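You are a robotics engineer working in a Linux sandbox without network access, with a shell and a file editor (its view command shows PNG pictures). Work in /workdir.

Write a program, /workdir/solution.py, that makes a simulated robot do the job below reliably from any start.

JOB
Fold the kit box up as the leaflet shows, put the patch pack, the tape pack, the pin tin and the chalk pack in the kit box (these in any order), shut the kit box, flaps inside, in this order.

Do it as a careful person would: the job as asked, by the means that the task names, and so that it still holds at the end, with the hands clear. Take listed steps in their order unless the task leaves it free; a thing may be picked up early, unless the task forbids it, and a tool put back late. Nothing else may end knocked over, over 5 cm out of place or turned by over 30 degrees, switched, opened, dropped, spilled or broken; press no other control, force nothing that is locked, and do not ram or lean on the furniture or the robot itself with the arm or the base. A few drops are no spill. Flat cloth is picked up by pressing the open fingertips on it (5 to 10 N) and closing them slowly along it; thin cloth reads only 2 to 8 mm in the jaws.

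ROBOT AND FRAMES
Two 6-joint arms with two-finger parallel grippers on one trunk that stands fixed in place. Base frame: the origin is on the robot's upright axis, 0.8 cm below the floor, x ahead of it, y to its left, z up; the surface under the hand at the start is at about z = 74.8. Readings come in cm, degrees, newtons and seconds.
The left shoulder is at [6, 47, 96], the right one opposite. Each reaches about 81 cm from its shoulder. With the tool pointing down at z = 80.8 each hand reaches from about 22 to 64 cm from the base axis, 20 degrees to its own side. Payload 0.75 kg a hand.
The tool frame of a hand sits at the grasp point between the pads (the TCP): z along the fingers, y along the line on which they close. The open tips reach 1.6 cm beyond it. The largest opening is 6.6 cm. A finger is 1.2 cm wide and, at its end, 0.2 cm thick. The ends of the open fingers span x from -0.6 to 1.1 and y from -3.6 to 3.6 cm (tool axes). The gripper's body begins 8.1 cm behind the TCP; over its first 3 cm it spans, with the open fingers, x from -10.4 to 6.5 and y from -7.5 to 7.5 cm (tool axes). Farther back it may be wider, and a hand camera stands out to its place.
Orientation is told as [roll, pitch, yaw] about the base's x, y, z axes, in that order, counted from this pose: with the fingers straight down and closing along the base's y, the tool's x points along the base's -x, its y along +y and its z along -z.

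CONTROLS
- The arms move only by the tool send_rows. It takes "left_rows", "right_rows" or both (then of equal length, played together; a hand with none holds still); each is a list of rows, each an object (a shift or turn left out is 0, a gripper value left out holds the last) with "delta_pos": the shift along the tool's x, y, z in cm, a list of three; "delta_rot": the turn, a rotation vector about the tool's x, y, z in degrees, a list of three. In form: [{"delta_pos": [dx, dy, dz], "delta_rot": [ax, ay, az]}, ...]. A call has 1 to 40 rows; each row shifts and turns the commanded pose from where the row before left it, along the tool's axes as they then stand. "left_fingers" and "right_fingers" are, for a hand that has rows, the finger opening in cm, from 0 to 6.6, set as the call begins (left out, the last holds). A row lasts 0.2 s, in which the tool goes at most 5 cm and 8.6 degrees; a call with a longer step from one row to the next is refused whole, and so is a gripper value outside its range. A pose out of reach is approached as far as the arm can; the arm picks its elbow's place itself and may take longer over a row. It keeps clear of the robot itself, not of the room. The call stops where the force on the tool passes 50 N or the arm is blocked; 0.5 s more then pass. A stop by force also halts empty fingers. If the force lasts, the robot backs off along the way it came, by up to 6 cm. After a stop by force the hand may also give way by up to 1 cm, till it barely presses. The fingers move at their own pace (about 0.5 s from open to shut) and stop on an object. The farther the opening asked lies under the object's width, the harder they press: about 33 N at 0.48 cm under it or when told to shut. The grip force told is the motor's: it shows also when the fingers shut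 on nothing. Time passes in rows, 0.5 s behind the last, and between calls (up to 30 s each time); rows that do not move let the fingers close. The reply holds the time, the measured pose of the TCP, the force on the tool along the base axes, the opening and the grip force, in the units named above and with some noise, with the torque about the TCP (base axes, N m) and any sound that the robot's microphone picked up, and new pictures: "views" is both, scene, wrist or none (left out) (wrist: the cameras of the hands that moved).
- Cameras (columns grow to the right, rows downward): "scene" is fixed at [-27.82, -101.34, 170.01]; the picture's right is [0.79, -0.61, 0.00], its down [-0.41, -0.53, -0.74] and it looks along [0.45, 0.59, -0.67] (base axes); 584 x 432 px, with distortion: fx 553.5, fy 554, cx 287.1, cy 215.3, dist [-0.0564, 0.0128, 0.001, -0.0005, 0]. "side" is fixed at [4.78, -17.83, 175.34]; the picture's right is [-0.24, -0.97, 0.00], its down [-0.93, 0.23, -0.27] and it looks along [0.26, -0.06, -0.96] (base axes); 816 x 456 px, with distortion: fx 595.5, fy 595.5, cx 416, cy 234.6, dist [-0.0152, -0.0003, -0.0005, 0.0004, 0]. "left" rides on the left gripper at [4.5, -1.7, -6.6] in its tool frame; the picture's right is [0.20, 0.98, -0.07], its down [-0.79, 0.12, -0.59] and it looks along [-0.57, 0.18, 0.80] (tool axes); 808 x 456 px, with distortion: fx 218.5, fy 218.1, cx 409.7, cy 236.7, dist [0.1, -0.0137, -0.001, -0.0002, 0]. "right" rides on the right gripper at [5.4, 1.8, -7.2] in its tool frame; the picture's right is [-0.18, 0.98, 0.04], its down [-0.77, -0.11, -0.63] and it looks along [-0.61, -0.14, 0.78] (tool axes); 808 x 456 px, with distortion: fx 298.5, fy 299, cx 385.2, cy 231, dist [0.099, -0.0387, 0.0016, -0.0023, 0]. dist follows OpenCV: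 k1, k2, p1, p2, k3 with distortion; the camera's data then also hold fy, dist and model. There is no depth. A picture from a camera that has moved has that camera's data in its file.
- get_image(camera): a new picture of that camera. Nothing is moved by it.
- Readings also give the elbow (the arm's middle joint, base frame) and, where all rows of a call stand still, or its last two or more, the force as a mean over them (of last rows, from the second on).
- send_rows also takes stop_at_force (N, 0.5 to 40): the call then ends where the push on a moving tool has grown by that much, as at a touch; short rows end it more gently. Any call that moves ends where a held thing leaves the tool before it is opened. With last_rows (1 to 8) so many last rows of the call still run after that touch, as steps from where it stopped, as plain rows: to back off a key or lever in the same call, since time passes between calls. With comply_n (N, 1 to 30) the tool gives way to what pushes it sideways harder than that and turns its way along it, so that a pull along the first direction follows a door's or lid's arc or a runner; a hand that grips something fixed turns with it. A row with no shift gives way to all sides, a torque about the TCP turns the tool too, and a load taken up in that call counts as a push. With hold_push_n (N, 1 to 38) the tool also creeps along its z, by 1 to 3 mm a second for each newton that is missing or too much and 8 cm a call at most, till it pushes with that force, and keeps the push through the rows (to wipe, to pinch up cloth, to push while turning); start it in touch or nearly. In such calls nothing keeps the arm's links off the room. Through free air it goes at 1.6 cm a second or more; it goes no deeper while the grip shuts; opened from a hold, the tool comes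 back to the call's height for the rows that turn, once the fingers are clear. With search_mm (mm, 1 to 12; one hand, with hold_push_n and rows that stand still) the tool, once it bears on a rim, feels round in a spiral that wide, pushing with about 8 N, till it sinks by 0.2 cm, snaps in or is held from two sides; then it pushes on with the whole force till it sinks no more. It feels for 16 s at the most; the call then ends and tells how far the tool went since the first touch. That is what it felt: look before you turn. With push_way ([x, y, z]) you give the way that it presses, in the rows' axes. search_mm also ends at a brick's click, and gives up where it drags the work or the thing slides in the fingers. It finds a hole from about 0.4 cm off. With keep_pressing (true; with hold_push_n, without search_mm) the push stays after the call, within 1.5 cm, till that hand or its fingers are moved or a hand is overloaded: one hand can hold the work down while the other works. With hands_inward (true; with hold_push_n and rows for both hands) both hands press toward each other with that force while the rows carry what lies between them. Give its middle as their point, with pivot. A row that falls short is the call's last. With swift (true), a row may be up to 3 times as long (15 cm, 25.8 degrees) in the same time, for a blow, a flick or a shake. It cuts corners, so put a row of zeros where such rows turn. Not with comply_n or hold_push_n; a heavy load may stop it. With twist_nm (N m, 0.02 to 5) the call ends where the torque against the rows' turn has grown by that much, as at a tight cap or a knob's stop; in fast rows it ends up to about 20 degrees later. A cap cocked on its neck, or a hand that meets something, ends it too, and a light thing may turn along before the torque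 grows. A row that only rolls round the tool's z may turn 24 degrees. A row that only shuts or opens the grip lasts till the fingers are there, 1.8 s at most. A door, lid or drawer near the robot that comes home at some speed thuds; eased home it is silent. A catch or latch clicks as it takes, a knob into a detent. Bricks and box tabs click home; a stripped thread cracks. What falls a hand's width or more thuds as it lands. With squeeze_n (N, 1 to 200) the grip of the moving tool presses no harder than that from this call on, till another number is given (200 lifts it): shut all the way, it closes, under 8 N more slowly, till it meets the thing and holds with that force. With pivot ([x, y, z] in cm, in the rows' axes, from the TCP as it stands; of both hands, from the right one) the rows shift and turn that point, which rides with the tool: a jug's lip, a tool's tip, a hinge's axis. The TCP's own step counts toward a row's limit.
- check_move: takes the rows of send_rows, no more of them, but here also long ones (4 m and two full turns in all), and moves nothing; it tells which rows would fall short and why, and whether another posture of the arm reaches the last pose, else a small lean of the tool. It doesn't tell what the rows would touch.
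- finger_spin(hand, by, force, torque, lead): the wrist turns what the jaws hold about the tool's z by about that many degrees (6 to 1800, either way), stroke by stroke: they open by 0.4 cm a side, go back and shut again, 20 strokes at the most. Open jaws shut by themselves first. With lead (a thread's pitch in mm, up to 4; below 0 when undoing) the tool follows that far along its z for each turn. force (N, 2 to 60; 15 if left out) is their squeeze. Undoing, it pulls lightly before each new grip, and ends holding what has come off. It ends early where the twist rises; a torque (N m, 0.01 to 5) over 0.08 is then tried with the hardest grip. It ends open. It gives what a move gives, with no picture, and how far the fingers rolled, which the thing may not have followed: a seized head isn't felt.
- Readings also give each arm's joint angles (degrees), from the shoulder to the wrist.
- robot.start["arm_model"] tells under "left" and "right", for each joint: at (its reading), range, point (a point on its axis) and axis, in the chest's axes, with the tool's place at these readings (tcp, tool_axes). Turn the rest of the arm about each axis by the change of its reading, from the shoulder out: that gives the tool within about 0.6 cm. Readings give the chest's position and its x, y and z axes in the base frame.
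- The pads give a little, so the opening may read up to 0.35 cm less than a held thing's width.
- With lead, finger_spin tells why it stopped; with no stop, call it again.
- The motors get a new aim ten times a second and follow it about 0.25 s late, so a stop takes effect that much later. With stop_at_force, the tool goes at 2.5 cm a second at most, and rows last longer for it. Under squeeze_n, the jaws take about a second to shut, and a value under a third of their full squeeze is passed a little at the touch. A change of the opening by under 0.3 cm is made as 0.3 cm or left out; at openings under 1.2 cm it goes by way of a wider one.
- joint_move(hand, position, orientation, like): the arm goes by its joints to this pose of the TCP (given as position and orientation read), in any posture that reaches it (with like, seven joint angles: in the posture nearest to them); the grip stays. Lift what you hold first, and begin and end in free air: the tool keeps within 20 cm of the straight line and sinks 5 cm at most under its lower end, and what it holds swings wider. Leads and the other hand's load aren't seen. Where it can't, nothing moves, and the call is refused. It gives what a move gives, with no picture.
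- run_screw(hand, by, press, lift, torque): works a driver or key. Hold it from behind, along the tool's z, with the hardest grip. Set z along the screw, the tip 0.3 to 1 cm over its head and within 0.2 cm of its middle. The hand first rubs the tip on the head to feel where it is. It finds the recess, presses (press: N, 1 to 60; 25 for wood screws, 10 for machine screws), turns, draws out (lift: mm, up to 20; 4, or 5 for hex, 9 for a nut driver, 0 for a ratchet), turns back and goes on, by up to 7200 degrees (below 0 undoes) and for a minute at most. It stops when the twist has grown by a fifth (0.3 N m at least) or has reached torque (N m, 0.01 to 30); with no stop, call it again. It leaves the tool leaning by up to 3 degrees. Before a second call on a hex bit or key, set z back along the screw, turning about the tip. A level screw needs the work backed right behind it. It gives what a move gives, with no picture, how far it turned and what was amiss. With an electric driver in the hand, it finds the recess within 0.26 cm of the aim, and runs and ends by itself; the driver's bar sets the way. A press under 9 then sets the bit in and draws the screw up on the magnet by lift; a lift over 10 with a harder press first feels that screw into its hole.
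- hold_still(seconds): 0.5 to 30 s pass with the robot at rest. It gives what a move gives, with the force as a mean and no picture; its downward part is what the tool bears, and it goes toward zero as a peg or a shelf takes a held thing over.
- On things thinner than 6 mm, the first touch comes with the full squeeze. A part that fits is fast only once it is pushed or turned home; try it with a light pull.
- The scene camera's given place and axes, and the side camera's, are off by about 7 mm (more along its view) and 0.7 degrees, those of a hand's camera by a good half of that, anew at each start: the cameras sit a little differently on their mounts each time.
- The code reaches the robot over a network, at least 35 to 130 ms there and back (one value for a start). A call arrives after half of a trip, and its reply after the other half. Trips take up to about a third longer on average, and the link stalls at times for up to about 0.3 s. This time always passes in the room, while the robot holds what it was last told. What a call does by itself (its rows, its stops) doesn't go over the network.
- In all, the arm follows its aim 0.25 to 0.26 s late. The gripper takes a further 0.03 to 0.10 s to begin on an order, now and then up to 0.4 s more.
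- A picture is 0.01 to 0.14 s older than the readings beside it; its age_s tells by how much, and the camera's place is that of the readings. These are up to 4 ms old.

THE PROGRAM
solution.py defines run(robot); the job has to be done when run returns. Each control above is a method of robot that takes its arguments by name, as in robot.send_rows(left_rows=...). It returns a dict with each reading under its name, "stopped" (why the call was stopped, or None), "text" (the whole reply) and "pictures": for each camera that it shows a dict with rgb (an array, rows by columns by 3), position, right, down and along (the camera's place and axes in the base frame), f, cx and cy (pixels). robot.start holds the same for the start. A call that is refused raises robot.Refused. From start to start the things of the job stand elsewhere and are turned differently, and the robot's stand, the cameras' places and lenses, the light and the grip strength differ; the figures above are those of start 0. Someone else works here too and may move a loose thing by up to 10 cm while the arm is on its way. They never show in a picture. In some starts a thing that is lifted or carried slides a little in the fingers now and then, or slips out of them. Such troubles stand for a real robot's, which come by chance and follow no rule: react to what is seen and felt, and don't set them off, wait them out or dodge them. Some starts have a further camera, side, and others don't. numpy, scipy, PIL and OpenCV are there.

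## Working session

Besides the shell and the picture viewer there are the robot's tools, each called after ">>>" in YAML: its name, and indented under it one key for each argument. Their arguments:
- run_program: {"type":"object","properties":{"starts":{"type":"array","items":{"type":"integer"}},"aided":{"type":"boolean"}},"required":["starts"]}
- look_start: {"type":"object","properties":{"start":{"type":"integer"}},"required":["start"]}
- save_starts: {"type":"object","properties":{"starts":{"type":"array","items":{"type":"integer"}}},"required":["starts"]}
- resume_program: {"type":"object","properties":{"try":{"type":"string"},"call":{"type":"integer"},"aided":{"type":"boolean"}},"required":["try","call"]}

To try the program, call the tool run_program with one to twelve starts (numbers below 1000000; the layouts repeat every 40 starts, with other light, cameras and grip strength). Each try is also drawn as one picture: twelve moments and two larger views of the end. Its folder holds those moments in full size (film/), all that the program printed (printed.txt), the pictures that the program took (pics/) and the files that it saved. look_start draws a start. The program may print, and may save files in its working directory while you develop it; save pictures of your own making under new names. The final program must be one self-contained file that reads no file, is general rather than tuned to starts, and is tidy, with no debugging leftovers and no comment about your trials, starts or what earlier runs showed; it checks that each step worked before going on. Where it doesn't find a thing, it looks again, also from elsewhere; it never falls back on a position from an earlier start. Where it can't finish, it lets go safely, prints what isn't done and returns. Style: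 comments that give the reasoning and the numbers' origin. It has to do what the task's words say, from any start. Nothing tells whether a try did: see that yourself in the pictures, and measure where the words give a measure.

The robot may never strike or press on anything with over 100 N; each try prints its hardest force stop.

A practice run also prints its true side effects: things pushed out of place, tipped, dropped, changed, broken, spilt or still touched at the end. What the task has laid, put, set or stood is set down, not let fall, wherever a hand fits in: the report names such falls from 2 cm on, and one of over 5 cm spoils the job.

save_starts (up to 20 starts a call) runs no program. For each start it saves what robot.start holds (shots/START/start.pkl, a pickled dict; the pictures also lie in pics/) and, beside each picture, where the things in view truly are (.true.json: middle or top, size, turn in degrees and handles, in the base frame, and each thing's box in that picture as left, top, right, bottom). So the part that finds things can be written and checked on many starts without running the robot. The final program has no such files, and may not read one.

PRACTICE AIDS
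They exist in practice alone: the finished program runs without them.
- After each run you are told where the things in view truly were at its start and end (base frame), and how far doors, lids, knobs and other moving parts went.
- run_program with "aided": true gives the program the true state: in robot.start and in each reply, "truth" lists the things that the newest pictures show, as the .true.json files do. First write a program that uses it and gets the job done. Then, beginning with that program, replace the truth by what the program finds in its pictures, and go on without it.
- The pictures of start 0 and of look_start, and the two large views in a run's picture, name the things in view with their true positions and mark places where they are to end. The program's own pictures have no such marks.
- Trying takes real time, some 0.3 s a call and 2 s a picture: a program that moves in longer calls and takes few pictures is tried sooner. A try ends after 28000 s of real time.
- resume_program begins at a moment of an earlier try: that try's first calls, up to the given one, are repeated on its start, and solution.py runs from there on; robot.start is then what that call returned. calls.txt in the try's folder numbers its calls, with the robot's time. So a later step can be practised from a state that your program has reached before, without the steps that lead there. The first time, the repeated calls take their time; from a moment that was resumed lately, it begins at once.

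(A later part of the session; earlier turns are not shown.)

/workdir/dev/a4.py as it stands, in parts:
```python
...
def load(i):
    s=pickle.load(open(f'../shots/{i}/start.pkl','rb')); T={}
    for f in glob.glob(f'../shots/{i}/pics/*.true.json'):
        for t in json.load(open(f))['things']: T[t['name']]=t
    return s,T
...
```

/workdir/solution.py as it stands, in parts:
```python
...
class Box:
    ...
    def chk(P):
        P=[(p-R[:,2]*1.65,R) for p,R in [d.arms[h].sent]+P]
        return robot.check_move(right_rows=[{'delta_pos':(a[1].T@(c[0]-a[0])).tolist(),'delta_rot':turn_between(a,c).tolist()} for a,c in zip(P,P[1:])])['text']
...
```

```bash
cd /workdir; cat src/p2.py; cat dev/mot0.py
```

```text
# ---------------------------------------------------------------- the box

CARD = 0.3   # thickness; every crease turns about the middle of it
WALL = 5.3   # height of all four walls

# A panel hangs on its parent by a crease that lies `at` cm from the middle in direction
# `out`. The outlines are the die-cut of the flat blank, measured in top views.
Panel = namedtuple("Panel", "parent out at width outline")


def die_cut():
    def mirrored(*half):
        return list(half) + [(-x, y) for x, y in half[::-1]]

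    panels = {
        "floor": Panel(None, EY, 0, 0, mirrored((8.65, -8.16), (8.65, 8.16))),
        "front": Panel("floor", EY, 8.16, WALL, mirrored((8.7, 8.16), (8.7, 13.46))),
        "rim": Panel("front", EY, 13.46, 0.68, mirrored((8.4, 13.46), (8.4, 14.14))),
        "inner": Panel("rim", EY, 14.14, 5.06, mirrored((8.4, 14.14), (8.05, 19.2))),
        "back": Panel("floor", -EY, 8.16, WALL, mirrored((8.55, -13.45), (8.55, -8.16))),
        "lid": Panel("back", -EY, 13.45, 15.35, mirrored((8.2, -28.8), (8.2, -13.45))),
        "tuck": Panel("lid", -EY, 28.8, 4.5, mirrored((6.5, -33.3), (7.6, -28.8)))}
    ear = [(8.95, 7.85), (13.75, 7.85), (13.75, 11.9), (12.7, 13.8), (8.95, 13.8)]
    wing = [(8.2, -14.1), (9.0, -14.4), (10.2, -15.4), (11.5, -17.1), (12.6, -19.0),
            (12.6, -26.4), (8.2, -28.1)]
    side = [(8.65, -7.85), (13.95, -7.85), (13.95, 7.85), (8.65, 7.85)]
    tab = [(3.1, 19.2), (6.4, 19.2), (6.3, 19.5), (3.2, 19.5)]
    for name, s in (("far", 1), ("near", -1)):
        wall = name + " side"
        panels[wall] = Panel("floor", s * EX, 8.65, WALL, np.multiply(side, (s, 1)))
        panels[name + " front ear"] = Panel(wall, EY, 7.81, 6.0, np.multiply(ear, (s, 1)))
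        panels[name + " back ear"] = Panel(wall, -EY, 7.81, 6.0, np.multiply(ear, (s, -1)))
        panels[name + " wing"] = Panel("lid", s * EX, 8.2, 4.4, np.multiply(wing, (s, 1)))
        panels[name + " tab"] = Panel("inner", EY, 19.2, 0.3, np.multiply(tab, (s, 1)))
    return panels


PANELS = die_cut()


def panel_sides(outline):
    """Start, end and outward normal of each side of a convex outline."""
    starts = np.column_stack([outline, np.zeros(len(outline))])
    ends = np.roll(starts, -1, axis=0)
    normals = unit(np.cross(ends - starts, UP))
    outward = np.sign(np.sum(normals * (starts - starts.mean(axis=0)), axis=1))
    return starts, ends, normals * outward[:, None]


SIDES = [panel_sides(panel.outline) for panel in PANELS.values()]


def edge_samples(spacing=0.7):
    """Along both faces of every panel's rim: panel number, point, rim normal, face normal."""
    rows = []
    for number, sides in enumerate(SIDES):
        for start, end, normal in zip(*sides):
            count = round(norm(end - start) / spacing)
            for i, face in product(range(count), (1, -1)):
                point = start + (end - start) * (i + 0.5) / count + UP * CARD * (face > 0)
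                rows.append((number, point, normal, UP * face))
    return [np.array(column) for column in zip(*rows)]


EDGE_PANEL, EDGE_POINT, EDGE_NORMAL, EDGE_FACE = edge_samples()


def panel_poses(angles):
    """For each panel, the pose that takes points of the flat blank into the box frame."""
    poses = {None: (np.zeros(3), np.eye(3))}
    for name, panel in PANELS.items():
        crease = panel.out * panel.at + UP * CARD / 2
        bend = turn([panel.out[1], -panel.out[0], 0], angles[name])
        point, axes = poses[panel.parent]
        poses[name] = point + axes @ (crease - bend @ crease), axes @ bend
    del poses[None]
    return poses


def folded_edges(angles):
    """The edge samples of the folded card in the box frame: points, rim and face normals."""
    points, axes = (np.array(part)[EDGE_PANEL] for part in zip(*panel_poses(angles).values()))
    at, normal, face = (np.einsum("nij,nj->ni", axes, v) for v in (EDGE_POINT, EDGE_NORMAL, EDGE_FACE))
    return points + at, normal, face


def card_cloud(angles):
    """Points all over the folded card (rims, and two rings inside them), for clearances."""
    points = folded_edges(angles)[0]
    middles = np.array([points[EDGE_PANEL == n].mean(axis=0) for n in range(len(PANELS))])[EDGE_PANEL]
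    return np.vstack([points[::4], (0.3 * middles + 0.7 * points)[::8], (0.7 * middles + 0.3 * points)[::16]])


def first_card_hit(angles, eye, points):
    """Where the rays from eye through points first meet card (1 = at the point, inf = never)."""
    first = np.full(len(points), np.inf)
    for (origin, axes), (starts, _, normals) in zip(panel_poses(angles).values(), SIDES):
        source, rays = (eye - origin) @ axes, (points - eye) @ axes
        t = (CARD / 2 - source[2]) / (rays[:, 2] + 1e-12)
        inside = ((source + rays * t[:, None]) @ normals.T <= np.sum(starts * normals, axis=1)).all(axis=1)
        first = np.where(inside & (t > 0), np.minimum(first, t), first)
    return first


def place_pose(place, table):
    """Pose of the box frame for a place (x, y, turn) or an array of places."""
    place = np.asarray(place, float)
    point = place.copy()
    point[..., 2] = table
    return point, about(2, np.radians(place[..., 2]))


class Box:
    """What is known of the box: where it lies and how far each crease is bent."""

    def __init__(self, table):
        self.table = table
        self.place = None
        self.angles = dict.fromkeys(PANELS, 0.0)

    def pose(self):
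        return place_pose(self.place, self.table)

    def to_world(self, pose):
        origin, axes = self.pose()
        return origin + axes @ pose[0], axes @ pose[1]

    def to_box(self, points):
        origin, axes = self.pose()
        return (points - origin) @ axes


COMP=np.array([.8,.15,.12,.85,.32,3.5]); SAG=np.array([0,-.152,-.114,-.75,-.3,0]); BAND=np.array([.1,.166,.38,.18,.23,.2]); BANDG=np.array([0,.094,0,0,0,0])
def slerp(a,b,t): return a[0]+(b[0]-a[0])*t, a[1]@Rot.from_rotvec(Rot.from_matrix(a[1].T@b[1]).as_rotvec()*t).as_matrix()
WARM=None
class Rig:
    """poses are (fingertip point, axes) in true world"""
    def __init__(s,robot,off):
        s.r=robot; s.last=robot.start if 'left_position' in robot.start else robot.hold_still(seconds=0.5); s.off={h:np.radians(off[h]) for h in SH}; s.cmd={}; s.q={}; s.side={}; s.bias={}; s.log=[]; s.F={h:np.zeros(3) for h in SH}
        s.states={}
        for h in SH:
            if WARM is not None:
                s.cmd[h]=s.guess(h); s.q[h]=s.mq(h); s.side[h]=np.zeros(6); s.bias[h]=np.zeros(6); s.F[h]=-np.array(s.last[h+'_wrist_force'])*[0,0,1]; continue
            p=np.array(s.last[h+'_position'])+[0,0,1]
            s.last=robot.joint_move(hand=h,position=p.tolist(),orientation=[0,0,0]); s.cmd[h]=(p,R_DOWN)
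            s.q[h]=s.mq(h); s.side[h]=np.zeros(6); s.bias[h]=np.zeros(6)
    def mq(s,h): 
        q=joints(h,s.last); return q
    def tip(s,h,q): p,R=fk(h,q+s.off[h]); return p+R@TIP,R
    def at(s,h): return s.tip(h,s.mq(h))
    def aim(s,h): return s.tip(h,s.q[h])
    def solve(s,h,pose,near):
        q=ik(h,pose[0]-pose[1]@TIP,pose[1],near+s.off[h])
        if q is None: raise RuntimeError('reach %s %s'%(h,pose[0]))
        return q-s.off[h]
    def go(s,left=None,right=None,step=2.5,turn=6.5,still=0,settle=0,**kw):
        G={h:[s.aim(h)]+(g if isinstance(g,list) else [g]) for h,g in (('left',left),('right',right)) if g is not None}
        Q={h:[s.q[h]] for h in G}
        for k in range(1,len(next(iter(G.values())))):
            n=max(1,*[int(np.ceil(max(np.linalg.norm(g[k][0]-g[k-1][0])/step,np.degrees(Rot.from_matrix(g[k][1].T@g[k-1][1]).magnitude())/turn))) for g in G.values()])
            for h,g in G.items():
                for i in range(1,n+1): Q[h].append(s.solve(h,slerp(g[k-1],g[k],i/n),Q[h][-1]))
        s.play({h:q[1:]+q[-1:]*still for h,q in Q.items()},**kw)
        for _ in range(settle):
            H=[h for h in G if np.linalg.norm(s.at(h)[0]-s.aim(h)[0])>0.12]
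            if not H: break
            for h in H:
                e=np.degrees(s.q[h]-s.mq(h)); flip=(e*s.side[h]<0)&(np.abs(e)>0.12); s.side[h][flip]=np.sign(e[flip]); s.bias[h]+=0.7*e
            s.play({h:[s.q[h]] for h in H})
        return s.last
    def play(s,Q,**kw):
        C={h:[s.cmd[h]] for h in Q}
        for k in range(len(next(iter(Q.values())))):
            G={}
            for h in Q:
                q=Q[h][k]; dq=np.degrees(q-s.q[h]); s.side[h]=np.clip(s.side[h]+dq/0.1,-1,1); s.bias[h]*=np.exp(-np.abs(dq).max()/15); s.q[h]=q; g=grav(h,q)
                G[h]=(C[h][-1],fk(h,q+np.radians(SAG*g+s.side[h]*(BAND+BANDG*np.abs(g))+s.bias[h]+COMP*(jac(h,q)[:3].T@s.F[h])/100)))
            n=max(1,*[int(np.ceil(max(np.linalg.norm(b[0]-a[0])/3.5,np.degrees(Rot.from_matrix(a[1].T@b[1]).magnitude())/8.3))) for a,b in G.values()])
            for h,(a,b) in G.items(): C[h]+=[slerp(a,b,(i+1)/n) for i in range(n)]
        import re
        while len(C[h])>1:
            args=dict(kw); n=min(40,len(C[h])-1)
            if len(C[h])>41: args.pop('views',None)
            for h,c in C.items(): args[h+'_rows']=[{'delta_pos':(a[1].T@(b[0]-a[0])).tolist(),'delta_rot':np.degrees(Rot.from_matrix(a[1].T@b[1]).as_rotvec()).tolist()} for a,b in zip(c[:n],c[1:])]
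            s.last=s.r.send_rows(**args)
            extra=[l for l in s.last['text'].split('\n') if not l.startswith(('left','right','t:','chest','stops so'))]
            if extra: print('  !!',[e[:90] for e in extra])
            if s.last['stopped']:
                m=re.search(r'row (\d+)',s.last['text']); n=int(m.group(1)) if m else n
                for h in Q:
                    if h in s.last['text'].split('stopped in')[-1][:30] or len(Q)==1: s.cmd[h]=s.guess(h)
                    else: s.cmd[h]=s.guess(h)
                if 'held thing' not in s.last['text']:
                    for h in Q: s.q[h]=s.mq(h)
                    break
                for h in Q: g=C[h][n]; C[h]=[slerp(s.cmd[h],g,t) for t in (0,1/3,2/3)]+C[h][n:]
            else:
                for h in Q: C[h]=C[h][n:]; s.cmd[h]=C[h][0]
                s.states[s.last['t']]=pickle.dumps({k:getattr(s,k) for k in ('cmd','q','side','bias','F','o','B')}); pickle.dump(s.states,open('states.pkl','wb'))
    def guess(s,h):
        q=s.mq(h); J=jac(h,q); tau=J[:3].T@s.last[h+'_wrist_force']/100+J[3:].T@s.last[h+'_moment']
        return fk(h,q+np.radians(SAG*grav(h,q)-COMP*tau))
    def grip(s,h,w,n=3,**kw): s.play({h:[s.q[h]]*n},**{h+'_fingers':w},**kw)
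    def pic(s,cam): return s.r.get_image(camera=cam)
    def save(s): pickle.dump(s.log,open('log.pkl','wb'))
MOCK=np.array(eval(__import__("os").environ.get("DRY","0,0,0")))
OFF21={'left':[-0.46,-0.16,0.13,-1.21,-1.75,-0.29],'right':[-0.68,0.08,-0.01,-0.5,2.03,-1.41]}
class Ex(Rig):
    def __init__(s,robot):
        super().__init__(robot,OFF21); s.upd(robot.get_image(camera='side')['truth'])
        if WARM: s.__dict__.update(pickle.loads(WARM))
    def upd(s,tr):
        x=truth_box(tr)
        if x: s.o=x[0]+MOCK+[-0.18,-0.44,0.1]; s.B=x[1]@Rz(np.radians(-1.07))
    def P(s,p,R): return (s.o+s.B@np.array(p,float), s.B@R)
    def loc(s,h): return s.B.T@(s.at(h)[0]-s.o)
    def st(s,tag,h='right',cam=None):
        print(tag,h[0],s.loc(h),'e',s.B.T@(s.at(h)[0]-s.aim(h)[0]),'F',np.round(s.B.T@np.array(s.last[h+'_wrist_force'])),'op',s.last[h+'_opening'],angles(s.pic(cam)) if cam else '')
    def A(s,cam='side'):
        W=angles(s.pic(cam)).replace(', ',',').split(); old=getattr(s,'old',[]); s.old=W
        return ' '.join(w for w in W if w not in old)
def cs(a): return np.cos(np.radians(a)),np.sin(np.radians(a))
UP=np.array([0,0,1.])
class Fx(Ex):
    h='right'
    def rep(b,tag,pic=True):
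        h=b.h; print(tag,b.last[h+'_opening'],b.last[h+'_gripper_force'],np.round(b.B.T@b.last[h+'_wrist_force']),b.B.T@(b.at(h)[0]-b.aim(h)[0]),b.A('side' if pic is True else pic) if pic else '')
    def see(b,cam='side'):
        if hasattr(b.r,'op') and isinstance(b.r.op,dict): return
        r=b.pic(cam); z=b.o[2]; b.upd(r['truth']); b.o[2]=z; print('  see',' '.join(w for w in angles(r).split() if not w.endswith(('=0','=-0'))))
    def reg(b,N): h=b.h; b.F[h][2]=np.clip(b.F[h][2]-0.7*(N-b.last[h+'_wrist_force'][2]),-2*N,0)
    def mv(b,g,w=None,**kw):
        if w is not None: kw[b.h+'_fingers']=float(w)
        b.go(**{b.h:g},**kw)
    def wait(b,T):
        while T>0:
            b.last=b.r.hold_still(seconds=min(T,30)); T-=30
            extra=[l[:90] for l in b.last['text'].split('\n') if not l.startswith(('left','right','t:','chest','stops so'))]
            if extra: print('  !!',extra)
    def anchor(b,pose,w,N,above=8):
        p,R=pose; b.mv((p+UP*above,R),w); b.mv((p+UP*0.6,R),settle=2); b.mv(pose,step=0.3); b.F[b.h]=-UP*N*0.7; b.mv(pose); b.reg(N); b.mv(pose)
    def lever(b,hinge,out,w0,d,flip,top=50,N=25,T=4,wide=0):
        h=b.h; al=np.cross(UP,out)
        def U(a): return out*cs(a)[0]+UP*cs(a)[1]
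        def Rr(phi): return frame(np.cross(al,U(phi)),flip*U(phi))
        def Q(d,phi,w,z=0.25): return b.P(hinge-out*d+UP*z+U(phi)*w/2,Rr(phi))
        if wide: b.mv([Q(d-wide,0,w0,10),Q(d-wide,0,w0,1.0),Q(d,0,w0,0.9)],w0,step=1.5); b.rep('aligned')
        b.anchor(Q(d,-2,w0),w0,N,0.6 if wide else 10); b.grip(h,0,n=6,squeeze_n=10); b.rep('squeeze',0)
        b.mv(Q(d+0.15,-2,b.last[h+'_opening']),still=2)
        for f in range(10,top+1,10):
            b.reg(N); b.mv([Q(d+0.15,x,b.last[h+'_opening']) for x in np.arange(f-7.5,f+1,2.5)])
        b.rep('lifted'); b.wait(T)
        b.F[h]*=0.4; b.mv(Q(d,top,w0),w0,still=2); b.mv([Q(d,x,w0) for x in range(top-5,-1,-5)]); b.F[h]*=0; b.mv(Q(d,0,w0,0.5))
        return U,Rr
    def fold(b,hinge,out,W,flip=-1,d=0.9,top=135):
        h=b.h; hinge=np.array(hinge,float); out=np.array(out,float)
        U,Rr=b.lever(hinge,out,min(6.6,W+d+0.4),d,flip)
        hB=W*cs(28)[1]-0.35
        def E(a): return b.P(hinge+UP*0.15+U(a)*W-UP*hB-out*(hB/np.tan(np.radians(a))+0.2)/2,Rr(0))
        def G(a): return b.P(hinge+UP*0.15+U(a)*(W-hB),Rr(a-90))
        b.mv(E(28),0,squeeze_n=18,still=4); b.mv([E(x) for x in (45,62,90)],0,step=0.25)
        b.grip(h,0,squeeze_n=200); b.rep('gripped',0); assert b.last[h+'_opening']>0.1
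        b.mv([G(x) for x in range(90,top+1,5)]); b.rep('over'); b.wait(8)
        b.mv([G(x) for x in range(top,84,-5)]); b.grip(h,3); p,R=b.aim(h); b.mv((p+UP*6,R)); b.see()
    def ear(b,sx,sy,flip,T=6,top=143,N=22,v=0):
        h=b.h; H=np.array([8.65*sx,7.81*sy,0])
        def D(a): c,s=cs(a); return np.array([-s*sx,c*sy,0])
        A=H+D(top)*3.0+D(top+90)*0.15+UP*0.28
        def Q(a,w,z=0,t=3):
            u=D(a-90)*cs(t)[0]+UP*cs(t)[1]; dn=D(a-90)*cs(t)[1]-UP*cs(t)[0]; c,s=cs(np.interp(a,[45,90,105,137],[-18,-5,3,18]))
            return b.P(A+u*w/2+UP*(z+0.6*abs(s)),frame(dn*c-D(a)*s,flip*u))
        b.anchor(Q(45,6.6),6.6,N)
        for a,w in ((58,6.6),(72,6.3),(86,5.4),(100,4.4),(113,3.2),(top-11,1.9),(top,0.6)):
            b.reg(N); b.mv(Q(a,w),w); b.rep('ear %d'%a,bool(v) or a==top)
        b.wait(T)
        for a,w in ((top-11,1.9),(113,3.2),(100,4.4),(86,4.4)):
            b.reg(N); b.mv(Q(a,w),w); b.rep('back %d'%a,bool(v))
        b.F[h]*=0; b.mv([Q(a,w,0.3),Q(a,w,8)]); b.see()
    def drag(b,xy,yaw,N=14):
        h=b.h; Rl=frame(-UP,[0,1,0]); b.anchor(b.P([0,-3,0.28],Rl),6.6,N); a=b.aim(h)
        b.o=np.r_[xy,b.o[2]]; b.B=Rz(np.radians(yaw)); g=b.P([0,-3,0.28],Rl); n=int(np.linalg.norm(a[0]-g[0])/3)+1
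        for i in range(n): b.reg(N); b.mv(slerp(a,g,(i+1)/n),step=0.6); b.rep('drag',0)
        b.F[h]*=0; b.mv([g,(g[0]+UP*8,g[1])]); b.see()
    def hold_down(b,p,tilt=15,N=22):
        h=b.h; R=frame([0,cs(tilt)[1],-cs(tilt)[0]],[1,0,0]); b.anchor(b.P(p,R),6.6,N); b.reg(N); b.mv(b.aim(h)); b.rep('anchor',0)
    def let_go(b):
        h=b.h; b.F[h]*=0; p,R=b.aim(h); b.mv([(p,R),(p+UP*10,R)])
    def front(b):
        out=np.array([0,1.,0])
        def U(a): return out*cs(a)[0]+UP*cs(a)[1]
        def G(f,T,s=2.5): return b.P(out*8.16+UP*0.15+U(f)*5.98+U(T)*s,frame(-U(T),U(T-90)))
        def K(Y,z,t,w): return b.P(out*Y+UP*z-U(-t)*w/2,frame(-U(90-t),U(-t)))
        b.h='right'; b.hold_down([0,-4.5,0.28],17); b.see(); b.h=h='left'
        b.mv([K(17,12,20,6.6),K(16,4,45,6.6),K(14.8,0.8,45,6.6)],6.6); b.mv(K(12.3,0.9,45,6.6),step=0.6); b.rep('under')
        for f in (40,55,70,90):
            p=out*8.16+UP*0.15+U(f)*4.2+U(f-90)*0.15; b.mv(K(p[1],p[2],45,6.6),step=0.6); b.rep('fw %d'%f)
        for z,t,w in ((3.8,45,4.2),(3.6,30,3.6),(3.2,15,3.2),(2.5,0,2.8),(1.5,0,2.4),(1.5,0,1.6),(1.5,0,0)):
            b.mv(K(8.3,z,t,max(w,1)),w,step=0.4,turn=3,still=2); b.rep('fork %s %s %s'%(z,t,w))
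        b.wait(3); b.grip(h,3); b.rep('open'); b.mv(K(9.3,10,0,3)); b.see('left')
        b.h='right'; b.let_go(); b.see()
    def crease(b,hinge,out,flip,d,top=45,N=22,sq=14,v=1):
        h=b.h; hinge=np.array(hinge,float); out=np.array(out,float); al=np.cross(UP,out)
        def U(a): return out*cs(a)[0]+UP*cs(a)[1]
        def Q(phi,w,z=0.25): return b.P(hinge-out*d+UP*z+U(phi)*w/2,frame(np.cross(al,U(phi)),flip*U(phi)))
        b.anchor(Q(0,6.6),6.6,N,0.6 if np.linalg.norm(b.aim(h)[0]-Q(0,6.6)[0])<2 else 9); w=6.6
        for f,dw in ((0,.9),(12,.7),(22,.8),(30,1),(38,1),(top,1),(top,1),(top,1)):
            w=max(b.last[h+'_opening']-dw,0); b.reg(N); b.mv(Q(f,w+0.2),w,squeeze_n=sq,turn=3); v and b.rep('cr %d %.1f'%(f,w))
        b.wait(8); b.rep('held')
        for f,w in ((top,2.5),(top,4),(30,5),(10,5)): b.reg(N); b.mv(Q(f,w),w)
        b.F[h]*=0; b.mv([Q(10,5,0.4),Q(0,5,9)]); b.see()
    def sync(b,h):
        p,R=fk(h,b.mq(h)); p=p+UP; b.last=b.r.joint_move(hand=h,position=p.tolist(),orientation=R2rpy(R).tolist(),like=b.last[h+'_joint angles']); b.cmd[h]=(p,R); b.q[h]=b.mq(h); b.bias[h]*=0; b.F[h]*=0
    def take(b):
        h=b.h; R=frame([0,0,-1],[0,1,0]); b.mv([b.P([0,7.85,12],R),b.P([0,7.85,3],R)],3,settle=1); b.grip(h,0,squeeze_n=200); b.rep('took',0)
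    def carry(b,xy,yaw):
        h=b.h; p,R=b.aim(h); l=(b.B.T@(p-b.o),b.B.T@R); b.o=np.r_[xy,b.o[2]]; b.B=Rz(np.radians(yaw)); b.mv(b.P(*l),step=1,turn=3); b.see()
    def lidpt(b,bw,tot,s,d,X=0):
        def U(a): return np.array([0,-cs(a)[0],cs(a)[1]])
        return np.array([X,-8.16,0.15])+U(bw)*5.29+U(tot)*s+U(tot+90)*d
def tiltX(t,flip=1): return frame([0,cs(t)[1],-cs(t)[0]],[flip,0,0])
def crease2(b,hinge,out,flip,d,W,a0,a1,N=22,sq=12):
    h=b.h; hinge=np.array(hinge,float); out=np.array(out,float); al=np.cross(UP,out); H=W*cs(a0)[1]-0.1
    def U(a): return out*cs(a)[0]+UP*cs(a)[1]
    def Q(phi,w,z=0.25): return b.P(hinge-out*d+UP*z+U(phi)*w/2,frame(np.cross(al,U(phi)),flip*U(phi)))
    def bar(a): x,y=d+W*cs(a)[0],W*cs(a)[1]; r=np.hypot(x,y); return np.degrees(np.arctan2(y,x)-np.arcsin(H/r))
    b.anchor(Q(0,6.6),6.6,N,9)
    for f,w in ((0,5.7),(12,5.0),(22,4.4),(30,3.6),(37,2.8)): b.reg(N); b.mv(Q(f,w+0.2),w,squeeze_n=14,turn=3)
    b.wait(6); b.rep('held')
    for f,w in ((30,4),(10,5.5)): b.reg(N); b.mv(Q(f,w),w)
    b.F[h]*=0; b.mv([Q(10,5.5,0.4),Q(0,5.5,9)]); b.see()
```

```bash
cd /workdir; for f in e19 e25 e29 e30 e31 e32; do echo "## $f"; cat dev/$f.py; done
```

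```text
## e19
def run(robot):
    b=Fx(robot); t0=time.time(); out=np.array([0,1.,0])
    def U(a): return out*cs(a)[0]+UP*cs(a)[1]
    def K(Y,z,t,w): return b.P(out*Y+UP*z-U(-t)*w/2,frame(-U(90-t),U(-t)))
    b.see(); b.h='right'; b.hold_down([0,-4.5,0.28],17); b.see(); b.h=h='left'
    b.mv([K(17,12,20,6.6),K(16,4,45,6.6),K(14.8,0.8,45,6.6)],6.6); b.mv(K(12.3,0.9,45,6.6),step=0.6)
    P=[out*8.16+UP*0.15+U(f)*4.2+U(f-90)*0.15 for f in (40,55,70,90)]
    b.mv([K(p[1],p[2],45,6.6) for p in P],step=0.6); b.rep('fw')
    for z,t,w in ((3.8,45,4.6),(3.6,30,4.2),(3.4,22,4.0)):
        b.mv(K(8.5,z,t,max(w,1)),w,step=0.4,turn=3,still=2); b.rep('fork %s %s %s'%(z,t,w))
    b.pic('left')
    for i in range(6): b.wait(8); b.rep('wait')
    b.pic('left')
    for z,t,w in ((3.2,15,3.7),(3.0,5,3.4)):
        b.mv(K(8.6,z,t,max(w,1)),w,step=0.4,turn=3,still=2); b.rep('fork %s %s %s'%(z,t,w))
        for i in range(3): b.wait(8); b.rep('wait')
    b.pic('left')
    for z,t,w in ((2.5,0,2.8),(1.5,0,2.4),(1.5,0,1.6),(1.5,0,0)):
        b.mv(K(8.5,z,t,max(w,1)),w,step=0.4,turn=3,still=2); b.rep('fork %s %s %s'%(z,t,w))
        b.wait(5); b.rep('wait')
    b.pic('left')
    b.grip(h,3); b.rep('open'); b.mv(K(9.3,10,0,3)); b.see('left')
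    b.h='right'; b.let_go(); b.see()
    print('real',time.time()-t0)
## e25
WARM=b''
def run(robot):
    b=Fx(robot); b.h=h='left'; b.rep('start')
    for N in (15,25,35,42,42):
        b.reg(N); b.mv(b.aim(h),still=2); b.wait(4)
    for sq in (20,12,12):
        b.grip(h,0,squeeze_n=sq)
        for i in range(2): b.reg(42); b.mv(b.aim(h),still=2); b.wait(4); b.rep('sq %d'%sq); print({k:v for k,v in b.last.items() if not k.startswith(('left','right','truth','text','chest','pictures'))})
    b.F[h]*=0; b.mv(b.aim(h)); b.grip(h,3); b.rep('open'); p,R=b.aim(h); b.mv((p+UP*8,R)); b.see('left')
    b.h='right'; b.let_go(); b.mv(b.P([0,-22,14],frame(-UP,[1,0,0]))); b.h=h
    b.anchor(b.P([0,7.0,5.9],tiltX(-45,-1)),6.6,15,5); b.rep('press')
    for N in (25,35,45,45): b.reg(N); b.mv(b.aim(h),still=2); b.wait(4); b.rep('push %d'%N)
    b.pic('left'); b.let_go(); b.rep('free'); b.mv(b.P([0,20,16],tiltX(-45,-1)))
    b.h='right'; b.mv([b.P([0,-10,14],frame(-UP,[0,1,0])),b.P([4,0,12],tiltX(0,-1)),b.P([4,5,1.5],tiltX(40,-1))],2); b.pic('right'); b.mv(b.P([4,0,12],tiltX(0,-1)))
## e29
def run(robot):
    b=Fx(robot); h='right'; b.see()
    X=np.array([1.,0,0]); Y=np.array([0,1.,0]); b.sync('right'); b.sync('left')
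    b.h='left'; b.take(); b.F['left']=-UP*5; b.carry([40,-5],5); b.h=h
    for sx in (1,-1):
        def E(a,z=2.5): c,s=cs(a); return b.P(np.array([8.65*sx,-7.81,z])+4.3*np.array([-s*sx,-c,0])+0.9*np.array([c*sx,-s,0]),frame([0,.25,-1],[1,0,0]))
        b.mv([E(45,10),E(45)],0); b.mv([E(a) for a in range(55,160,10)],step=1); b.rep('ear'); b.wait(8); b.mv([E(a) for a in range(145,75,-10)]+[E(80,10)]); b.rep('free')
    b.mv([b.P([0,-20,12],frame(-UP,[0,1,0]))]); b.see()
    b.lever(np.array([-8.2,-22.7,0]),-X,6.6,1.8,1,T=6); p,R=b.aim(h); b.mv([(p+UP*9,R),b.P([0,-20,12],frame(-UP,[0,1,0]))]); b.see()
    b.lever(np.array([8.2,-22.7,0]),X,6.6,1.7,-1,T=6); p,R=b.aim(h); b.mv([(p+UP*9,R),b.P([0,-20,12],frame(-UP,[0,1,0]))]); b.see()
    b.lever(np.array([0,-28.8,0]),-Y,6.6,1.6,-1,T=6); b.crease([0,-28.8,0],-Y,-1,2.3,v=0)
    b.crease([0,-28.8,0],-Y,-1,4.3,top=30,v=0)
    b.h='left'; b.carry([38,-5],0); b.F['left']=-UP*8; b.mv(b.aim('left')); b.h=h
    R=tiltX(50,1)
    b.mv([b.P([11.2,-31,9],R),b.P([11.2,-30,1],R)],0); b.mv(b.P([11.2,-25,0.9],R),step=0.8); b.rep('under')
    for a,s,x,d in ((10,10.5,11.2,0.7),(20,10,11.2,0.7),(28,10,9,0),(30,11,4,-.5),(30,12,0,-.5)):
        b.mv(b.P(b.lidpt(a*1.2,a,s,d,x),R),step=0.8); b.rep('up %d'%a)
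    def C(bw,tot,t=50,d=-0.5,s=12): return b.P(b.lidpt(bw,tot,s,d),tiltX(t,1))
    for L in (((40,30),(45,45)),((52,60),(58,75),(64,90)),((80,105),(90,125),(90,138))):
        b.mv([C(*x) for x in L],5,step=0.8); b.rep('lift %s'%(L[-1],))
    b.wait(8); b.mv([C(85,120),C(64,90),C(52,65),C(45,50)],step=1); b.see()
    b.mv(b.P([3,-30,16],tiltX(30,1))); b.h='left'; b.carry([35,-4.5],-30); b.h=h
    def G(sx,bw,tot,x,d,s=10,up=0): 
        t=sx*20; return b.P(b.lidpt(bw,tot,s,d,sx*x)+UP*up,frame([-sx*cs(25)[1],cs(25)[0]*cs(t)[1],-cs(25)[0]*cs(t)[0]],[sx,0.15,0]))
    b.mv([b.P([12,-25,16],tiltX(30,1)),G(1,55,80,14,-1)],0)
    b.h='left'; b.F['left']*=0; b.grip('left',3); b.let_go(); b.mv([b.P([-12,8,16],tiltX(-10,-1)@Rz(0.5)),G(-1,55,80,14.5,8),G(-1,55,80,14,-1)],0); b.see(); b.pic('left'); b.pic('scene')
    for k in ((55,82,12.5,1),(56,86,10.5,2),(58,90,9,2.7),(62,95,7.9,2.9),(75,110,7.9,2.9),(88,125,7.9,2.9),(90,135,7.9,2.9),(90,145,7.9,2.9),(90,155,7.9,2.9)):
        b.go(left=G(-1,*k),right=G(1,*k),step=0.8); b.rep('sq %s'%(k,))
    b.pic('scene'); b.wait(6); k=(90,155,11,2.9); b.go(left=G(-1,*k),right=G(1,*k),step=0.6); b.see(); b.wait(10); b.see()
    b.go(left=G(-1,*k,up=14),right=G(1,*k,up=14)); b.mv(b.P([-3,20,18],tiltX(-30,-1))); b.h=h; b.see()
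    b.mv([C(90,150,20,d=-6),C(90,150,20)],5)
    for x in ((88,160,20),(88,168,20),(90,175,20),(90,180,20),(90,182,20)): b.mv(C(*x),step=0.4); b.rep('close %s'%(x,))
    b.wait(10); b.let_go(); b.mv(b.P([0,-20,18],tiltX(20))); b.see()
    for i in range(4): b.wait(30); b.see()
    b.pic('left'); b.pic('scene')
## e30
def run(robot):
    b=Fx(robot); h='right'; b.see()
    X=np.array([1.,0,0]); Y=np.array([0,1.,0]); M=b.P([0,-20,12],frame(-UP,[0,1,0]))
    crease2(b,[-8.2,-22.7,0],-X,1,2.5,4.4,40,100); b.mv(M); crease2(b,[8.2,-22.7,0],X,-1,2.5,4.4,40,100)
    b.h='left'; b.F['left']=-UP*8; b.mv(b.aim('left')); b.h=h
    def G(a,x=8.2): return b.P(b.lidpt(a*1.1,a,10,2.3,x),tiltX(42-a,-1))
    p,R=G(0,9.6); b.mv([(p+UP*9,R),(p,R)],4.0,settle=1); b.mv(G(0,9),1.0,squeeze_n=12);  b.mv(G(0),0,squeeze_n=12,still=4); b.rep('grip'); assert b.last['right_opening']>0.1
    for a in (10,20,35,50): b.mv([G(x) for x in (a-5,a)],step=0.8); b.rep('bw %d'%a); assert b.last['right_opening']>0.1
    b.wait(6); b.mv([G(x) for x in (45,40,35,30)]); b.rep('back'); b.mv(G(30,9.5),3.5); p,R=b.aim(h); b.mv((p+UP*12,R)); b.see()
    b.mv([b.P([0,-24,22],frame(-UP,[0,1,0])),b.P([0,-33,22],tiltX(20)),b.P([0,-33,5],tiltX(50)),b.P([0,-24,5],tiltX(50))],5)
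    def C(bw,tot,t=50,d=-0.5,s=12): return b.P(b.lidpt(bw,tot,s,d),tiltX(t,1))
    for L in (((40,30),(45,45)),((52,60),(58,75),(64,90)),((80,105),(90,125),(90,138))):
        b.mv([C(*x) for x in L],5,step=0.8); b.rep('lift %s'%(L[-1],))
    b.wait(8); b.mv([C(85,120),C(64,90),C(52,65),C(45,50)],step=1); b.see()
    b.mv(b.P([3,-30,16],tiltX(30,1))); b.h='left'; b.carry([35,-4.5],-30); b.h=h
    def G(sx,bw,tot,x,d,s=10,up=0): 
        t=sx*20; return b.P(b.lidpt(bw,tot,s,d,sx*x)+UP*up,frame([-sx*cs(25)[1],cs(25)[0]*cs(t)[1],-cs(25)[0]*cs(t)[0]],[sx,0.15,0]))
    b.mv([b.P([12,-25,16],tiltX(30,1)),G(1,55,80,14,-1)],0)
    b.h='left'; b.F['left']*=0; b.grip('left',3); b.let_go(); b.mv([b.P([-12,8,16],tiltX(-10,-1)@Rz(0.5)),G(-1,55,80,14.5,8),G(-1,55,80,14,-1)],0); b.see(); b.pic('left'); b.pic('scene')
    for k in ((55,82,12.5,1),(56,86,10.5,2),(58,90,9,2.7),(62,95,7.9,2.9),(75,110,7.9,2.9),(88,125,7.9,2.9),(90,135,7.9,2.9),(90,145,7.9,2.9),(90,155,7.9,2.9)):
        b.go(left=G(-1,*k),right=G(1,*k),step=0.8); b.rep('sq %s'%(k,))
    b.pic('scene'); b.wait(6); k=(90,155,11,2.9); b.go(left=G(-1,*k),right=G(1,*k),step=0.6); b.see(); b.wait(10); b.see()
    b.go(left=G(-1,*k,up=14),right=G(1,*k,up=14)); b.mv(b.P([-3,20,18],tiltX(-30,-1))); b.h=h; b.see()
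    b.mv([C(90,150,20,d=-6),C(90,150,20)],5)
    for x in ((88,160,20),(88,168,20),(90,175,20),(90,180,20),(90,182,20)): b.mv(C(*x),step=0.4); b.rep('close %s'%(x,))
    b.wait(10); b.let_go(); b.mv(b.P([0,-20,18],tiltX(20))); b.see()
    for i in range(4): b.wait(30); b.see()
    b.pic('left'); b.pic('scene')
## e31
def run(robot):
    b=Fx(robot); h='right'; b.see()
    b.mv([b.P([0,-24,22],frame(-UP,[0,1,0])),b.P([0,-34,15],tiltX(20)),b.P([0,-33,1.5],tiltX(50)),b.P([0,-26.5,1.0],tiltX(50))],5)
    b.mv([b.P(b.lidpt(a,a,13,-1),tiltX(50)) for a in (12,20,28)],step=1); b.rep('under')
    def C(bw,tot,t=50,d=-0.5,s=12): return b.P(b.lidpt(bw,tot,s,d),tiltX(t,1))
    for L in (((40,30),(45,45)),((52,60),(58,75),(64,90)),((80,105),(90,125),(90,138))):
        b.mv([C(*x) for x in L],5,step=0.8); b.rep('lift %s'%(L[-1],))
    b.wait(8); b.mv([C(85,120),C(64,90),C(52,65),C(45,45)],step=1); b.see()
    b.mv(b.P([3,-30,16],tiltX(30,1))); b.h='left'; b.carry([35,-4.5],-30); b.h=h
    T={t['name']:t.get('now') for c in ('side','scene') for t in b.pic(c)['truth']}; B0=T.get('kit box back wall') or 50; T0=B0+(T.get('kit box lid') or 22); print(B0,T0); assert T0>50
    def G(sx,bw,tot,x,d,s=10,up=0): 
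        t=sx*20; return b.P(b.lidpt(bw,tot,s,d,sx*x)+UP*up,frame([-sx*cs(25)[1],cs(25)[0]*cs(t)[1],-cs(25)[0]*cs(t)[0]],[sx,0.15,0]))
    b.mv([b.P([12,-25,16],tiltX(30,1)),G(1,B0,T0,14,-1)],0)
    b.h='left'; b.F['left']*=0; b.grip('left',3); b.let_go(); b.mv([b.P([-12,8,16],tiltX(-10,-1)@Rz(0.5)),G(-1,55,80,14.5,8),G(-1,B0,T0,14,-1)],0); b.see(); b.pic('left'); b.pic('scene')
    for k in ((B0,T0,12,2.5),(B0,T0,10,2.7),(B0,T0,7.9,2.9),(62,95,7.9,2.9),(75,110,7.9,2.9),(88,125,7.9,2.9),(90,135,7.9,2.9),(90,145,7.9,2.9),(90,155,7.9,2.9)):
        b.go(left=G(-1,*k),right=G(1,*k),step=0.8); b.rep('sq %s'%(k,))
    b.pic('scene'); b.wait(6); k=(90,155,11,2.9); b.go(left=G(-1,*k),right=G(1,*k),step=0.6); b.see(); b.wait(10); b.see()
    b.go(left=G(-1,*k,up=14),right=G(1,*k,up=14)); b.mv(b.P([-3,20,18],tiltX(-30,-1))); b.h=h; b.see()
    b.mv([C(90,150,20,d=-6),C(90,150,20)],5)
    for x in ((88,160,20),(88,168,20),(90,175,20),(90,180,20),(90,182,20)): b.mv(C(*x),step=0.4); b.rep('close %s'%(x,))
    b.wait(10); b.let_go(); b.mv(b.P([0,-20,18],tiltX(20))); b.see()
    for i in range(4): b.wait(30); b.see()
    b.pic('left'); b.pic('scene')
## e32
def run(robot):
    b=Fx(robot); h='right'; b.see(); b.sync(h); b.sync('left'); print(np.degrees(b.q[h]))
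    def C(bw,tot,t=20,d=-0.3,s=9): return b.P(b.lidpt(bw,tot,s,d),tiltX(t,1)@Rz(-1.2))
    def L(tot,a,u=2.3): return b.P(b.lidpt(90,tot,15.35+u*cs(a)[0]+0.5,u*cs(a)[1]),tiltX(-55,-1))
    b.mv([C(90,146,d=-4),C(90,146)],0,settle=1); b.rep('on'); b.mv(C(90,158),step=0.4); b.rep('down')
    b.h='left'; p,R=L(158,80); b.mv([(p+b.B[:,1]*5+UP*3,R),(p,R),L(158,112)],3,step=1); b.rep('tuck'); b.pic('left'); b.h=h
    b.go(left=L(168,108),right=C(90,168),step=0.4); b.rep('in'); b.pic('left')
    b.h='left'; p,R=b.aim('left'); b.mv((p+b.B[:,1]*7+UP*6,R)); b.h=h
    for x in (174,180,184): b.mv(C(90,x),step=0.4); b.rep('close %s'%(x,))
    b.reg(10); b.mv(C(90,184)); b.rep('press')
    b.wait(10); b.let_go(); b.mv(b.P([0,-20,18],tiltX(20)@Rz(-1.2))); b.see()
    for i in range(3): b.wait(30); b.rep('wait')
    b.pic('left'); b.pic('scene')
```

```bash
cd /workdir; cat > /tmp/c1.py <<'E'
import pickle,re,numpy as np
L=pickle.load(open('runs/043_start21/chk.pkl','rb'))
print(len(L))
for o,z,yaw,tilt,R,t in L:
    m=re.search(r'rows? (\d+)[^:]*: ([^\n]*)',t)
    print(o,z,yaw,tilt,(34-0.5*(int(m.group(1))-1),m.group(2)[:40]) if m else t[:60])
L=pickle.load(open('runs/043_start21/chk2.pkl','rb'))
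print(len(L)); print(L[0])
E
python3 /tmp/c1.py | head -150; tail -45 solution.py
```

```text
70
6.6 70 0 0 (24.0, "the arm would meet the robot's body; sho")
6.6 70 90 0 (25.0, "the arm would meet the robot's body; sho")
6.6 70 160 0 (28.5, "the arm would meet the robot's body; sho")
6.6 70 90 25 (20.0, "the arm would meet the robot's body; sho")
6.6 70 0 25 (19.0, "the arm would meet the robot's body; sho")
6.6 70 90 -25 (29.0, "the arm would meet the robot's body; sho")
6.6 70 45 0 (23.5, "the arm would meet the robot's body; sho")
6.6 74 0 0 (23.5, "the arm would meet the robot's body; sho")
6.6 74 90 0 (25.0, "the arm would meet the robot's body; sho")
6.6 74 160 0 (22.0, "the arm would meet the robot's body; sho")
6.6 74 90 25 (20.5, "the arm would meet the robot's body; sho")
6.6 74 0 25 (17.0, "the arm would meet the robot's body; sho")
6.6 74 90 -25 (29.0, "the arm would meet the robot's body; sho")
6.6 74 45 0 (23.5, "the arm would meet the robot's body; sho")
6.6 77 0 0 (20.0, "the arm would meet the robot's body; sho")
6.6 77 90 0 (23.0, "the arm would meet the robot's body; sho")
6.6 77 160 0 (21.5, "the arm would meet the robot's body; sho")
6.6 77 90 25 (20.5, "the arm would meet the robot's body; sho")
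6.6 77 0 25 (18.0, "the arm would meet the robot's body; sho")
6.6 77 90 -25 (28.5, "the arm would meet the robot's body; sho")
6.6 77 45 0 (23.5, "the arm would meet the robot's body; sho")
6.6 81 0 0 (18.5, "the arm would meet the robot's body; sho")
6.6 81 90 0 (22.0, "the arm would meet the robot's body; sho")
6.6 81 160 0 (20.0, "the arm would meet the robot's body; sho")
6.6 81 90 25 (20.5, "the arm would meet the robot's body; sho")
6.6 81 0 25 (18.0, "the arm would meet the robot's body; sho")
6.6 81 90 -25 (24.5, "the arm would meet the robot's body; sho")
6.6 81 45 0 (21.5, "the arm would meet the robot's body; sho")
6.6 84 0 0 every row is in reach
6.6 84 90 0 every row is in reach
6.6 84 160 0 every row is in reach
6.6 84 90 25 every row is in reach
6.6 84 0 25 every row is in reach
6.6 84 90 -25 (21.5, "the arm would meet the robot's body; sho")
6.6 84 45 0 every row is in reach
0 70 0 0 (24.0, "the arm would meet the robot's body; sho")
0 70 90 0 (25.0, "the arm would meet the robot's body; sho")
0 70 160 0 (28.5, "the arm would meet the robot's body; sho")
0 70 90 25 (20.0, "the arm would meet the robot's body; sho")
0 70 0 25 (19.0, "the arm would meet the robot's body; sho")
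0 70 90 -25 (29.0, "the arm would meet the robot's body; sho")
0 70 45 0 (23.5, "the arm would meet the robot's body; sho")
0 74 0 0 (23.5, "the arm would meet the robot's body; sho")
0 74 90 0 (25.0, "the arm would meet the robot's body; sho")
0 74 160 0 (21.5, "the arm would meet the robot's body; sho")
0 74 90 25 (17.0, "the arm would meet the robot's body; sho")
0 74 0 25 (17.0, "the arm would meet the robot's body; sho")
0 74 90 -25 (29.0, "the arm would meet the robot's body; sho")
0 74 45 0 (23.5, "the arm would meet the robot's body; sho")
0 77 0 0 (20.0, "the arm would meet the robot's body; sho")
0 77 90 0 (20.0, "the arm would meet the robot's body; sho")
0 77 160 0 (20.5, "the arm would meet the robot's body; sho")
0 77 90 25 (17.0, "the arm would meet the robot's body; sho")
0 77 0 25 (18.0, "the arm would meet the robot's body; sho")
0 77 90 -25 (28.5, "the arm would meet the robot's body; sho")
0 77 45 0 (21.0, "the arm would meet the robot's body; sho")
0 81 0 0 (18.5, "the arm would meet the robot's body; sho")
0 81 90 0 (18.5, "the arm would meet the robot's body; sho")
0 81 160 0 (18.5, "the arm would meet the robot's body; sho")
0 81 90 25 (17.5, "the arm would meet the robot's body; sho")
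0 81 0 25 (18.0, "the arm would meet the robot's body; sho")
0 81 90 -25 (20.0, "the arm would meet the robot's body; sho")
0 81 45 0 (19.0, "the arm would meet the robot's body; sho")
0 84 0 0 every row is in reach
0 84 90 0 every row is in reach
0 84 160 0 every row is in reach
0 84 90 25 every row is in reach
0 84 0 25 every row is in reach
0 84 90 -25 every row is in reach
0 84 45 0 every row is in reach
18
((array([29.8900201 ,  2.06575954, 94.91001005]), array([[-9.99993908e-01,  3.49063015e-03,  1.21846473e-05],
       [ 3.49065142e-03,  9.99987815e-01,  3.49063015e-03],
       [ 1.22045587e-17,  3.49065142e-03, -9.99993908e-01]])), array([[-1.,  0.,  0.],
       [ 0.,  1.,  0.],
       [ 0.,  0., -1.]]), 'right hand would fall short: row 38, 39, 40 (row 38: the arm would meet the other arm; short by 0.8 cm and 0.0 degrees; no clear posture reaches the last pose from here; it does with the tool turned by [0.0, 15.0, 0.0] degrees about the base axes)')
    """What is known of the box: where it lies and how far each crease is bent."""

    def __init__(self, table):
        self.table = table
        self.place = None
        self.angles = dict.fromkeys(PANELS, 0.0)

    def pose(self):
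        return place_pose(self.place, self.table)

    def to_world(self, pose):
        origin, axes = self.pose()
        return origin + axes @ pose[0], axes @ pose[1]

    def to_box(self, points):
        origin, axes = self.pose()
        return (points - origin) @ axes


def run(robot):
    import re,pickle,time
    d=Drive(robot); h='right'; out=[]
    for hand in HANDS:
        a=d.arms[hand]; d.play({hand:[a.q+(a.solve((np.array([30,40 if hand=='left' else -30,100.]),POINTING_DOWN))-a.q)*t for t in np.linspace(0.1,1,10)]}); d.resend(hand); print(d.at(hand)[0])
    print(d.reply['text'])
    def chk(P):
        P=[(p-R[:,2]*1.65,R) for p,R in [d.arms[h].sent]+P]
        return robot.check_move(right_rows=[{'delta_pos':(a[1].T@(c[0]-a[0])).tolist(),'delta_rot':turn_between(a,c).tolist()} for a,c in zip(P,P[1:])])['text']
    t0=time.time()
    for w in (6.6,0):
      d.move(h,fingers=w,still=4)
      for z in (70,74,77,81,84):
        for yaw,tilt in ((0,0),(90,0),(160,0),(90,25),(0,25),(90,-25),(45,0)):
            R=turn(EY,tilt)@turn(UP,yaw)@POINTING_DOWN
            P=[(np.array([34,-15,z+0.]),R)]+[(np.array([x,-15,z+0.]),R) for x in np.arange(33.5,14.9,-0.5)]
            t=chk(P); out.append((w,z,yaw,tilt,R,t))
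    print(time.time()-t0); print(out[8][-1][:500]); pickle.dump(out,open('chk.pkl','wb'))
    out=[]
    d.move('left',(np.array([30,2,95.]),POINTING_DOWN)); d.move(h,fingers=6.6,still=4)
    for yl in (0,-90,60):
      d.move('left',(np.array([30,2,95.]),turn(UP,yl)@POINTING_DOWN))
      for yaw,tilt in ((0,0),(90,0),(-90,0),(-90,20),(45,20),(0,30)):
        R=turn(EX,tilt)@turn(UP,yaw)@POINTING_DOWN
        t=chk([(np.array([30,y,95.]),R) for y in np.arange(-24,-4.4,0.5)]); out.append((d.at('left'),R,t))
    pickle.dump(out,open('chk2.pkl','wb'))
```

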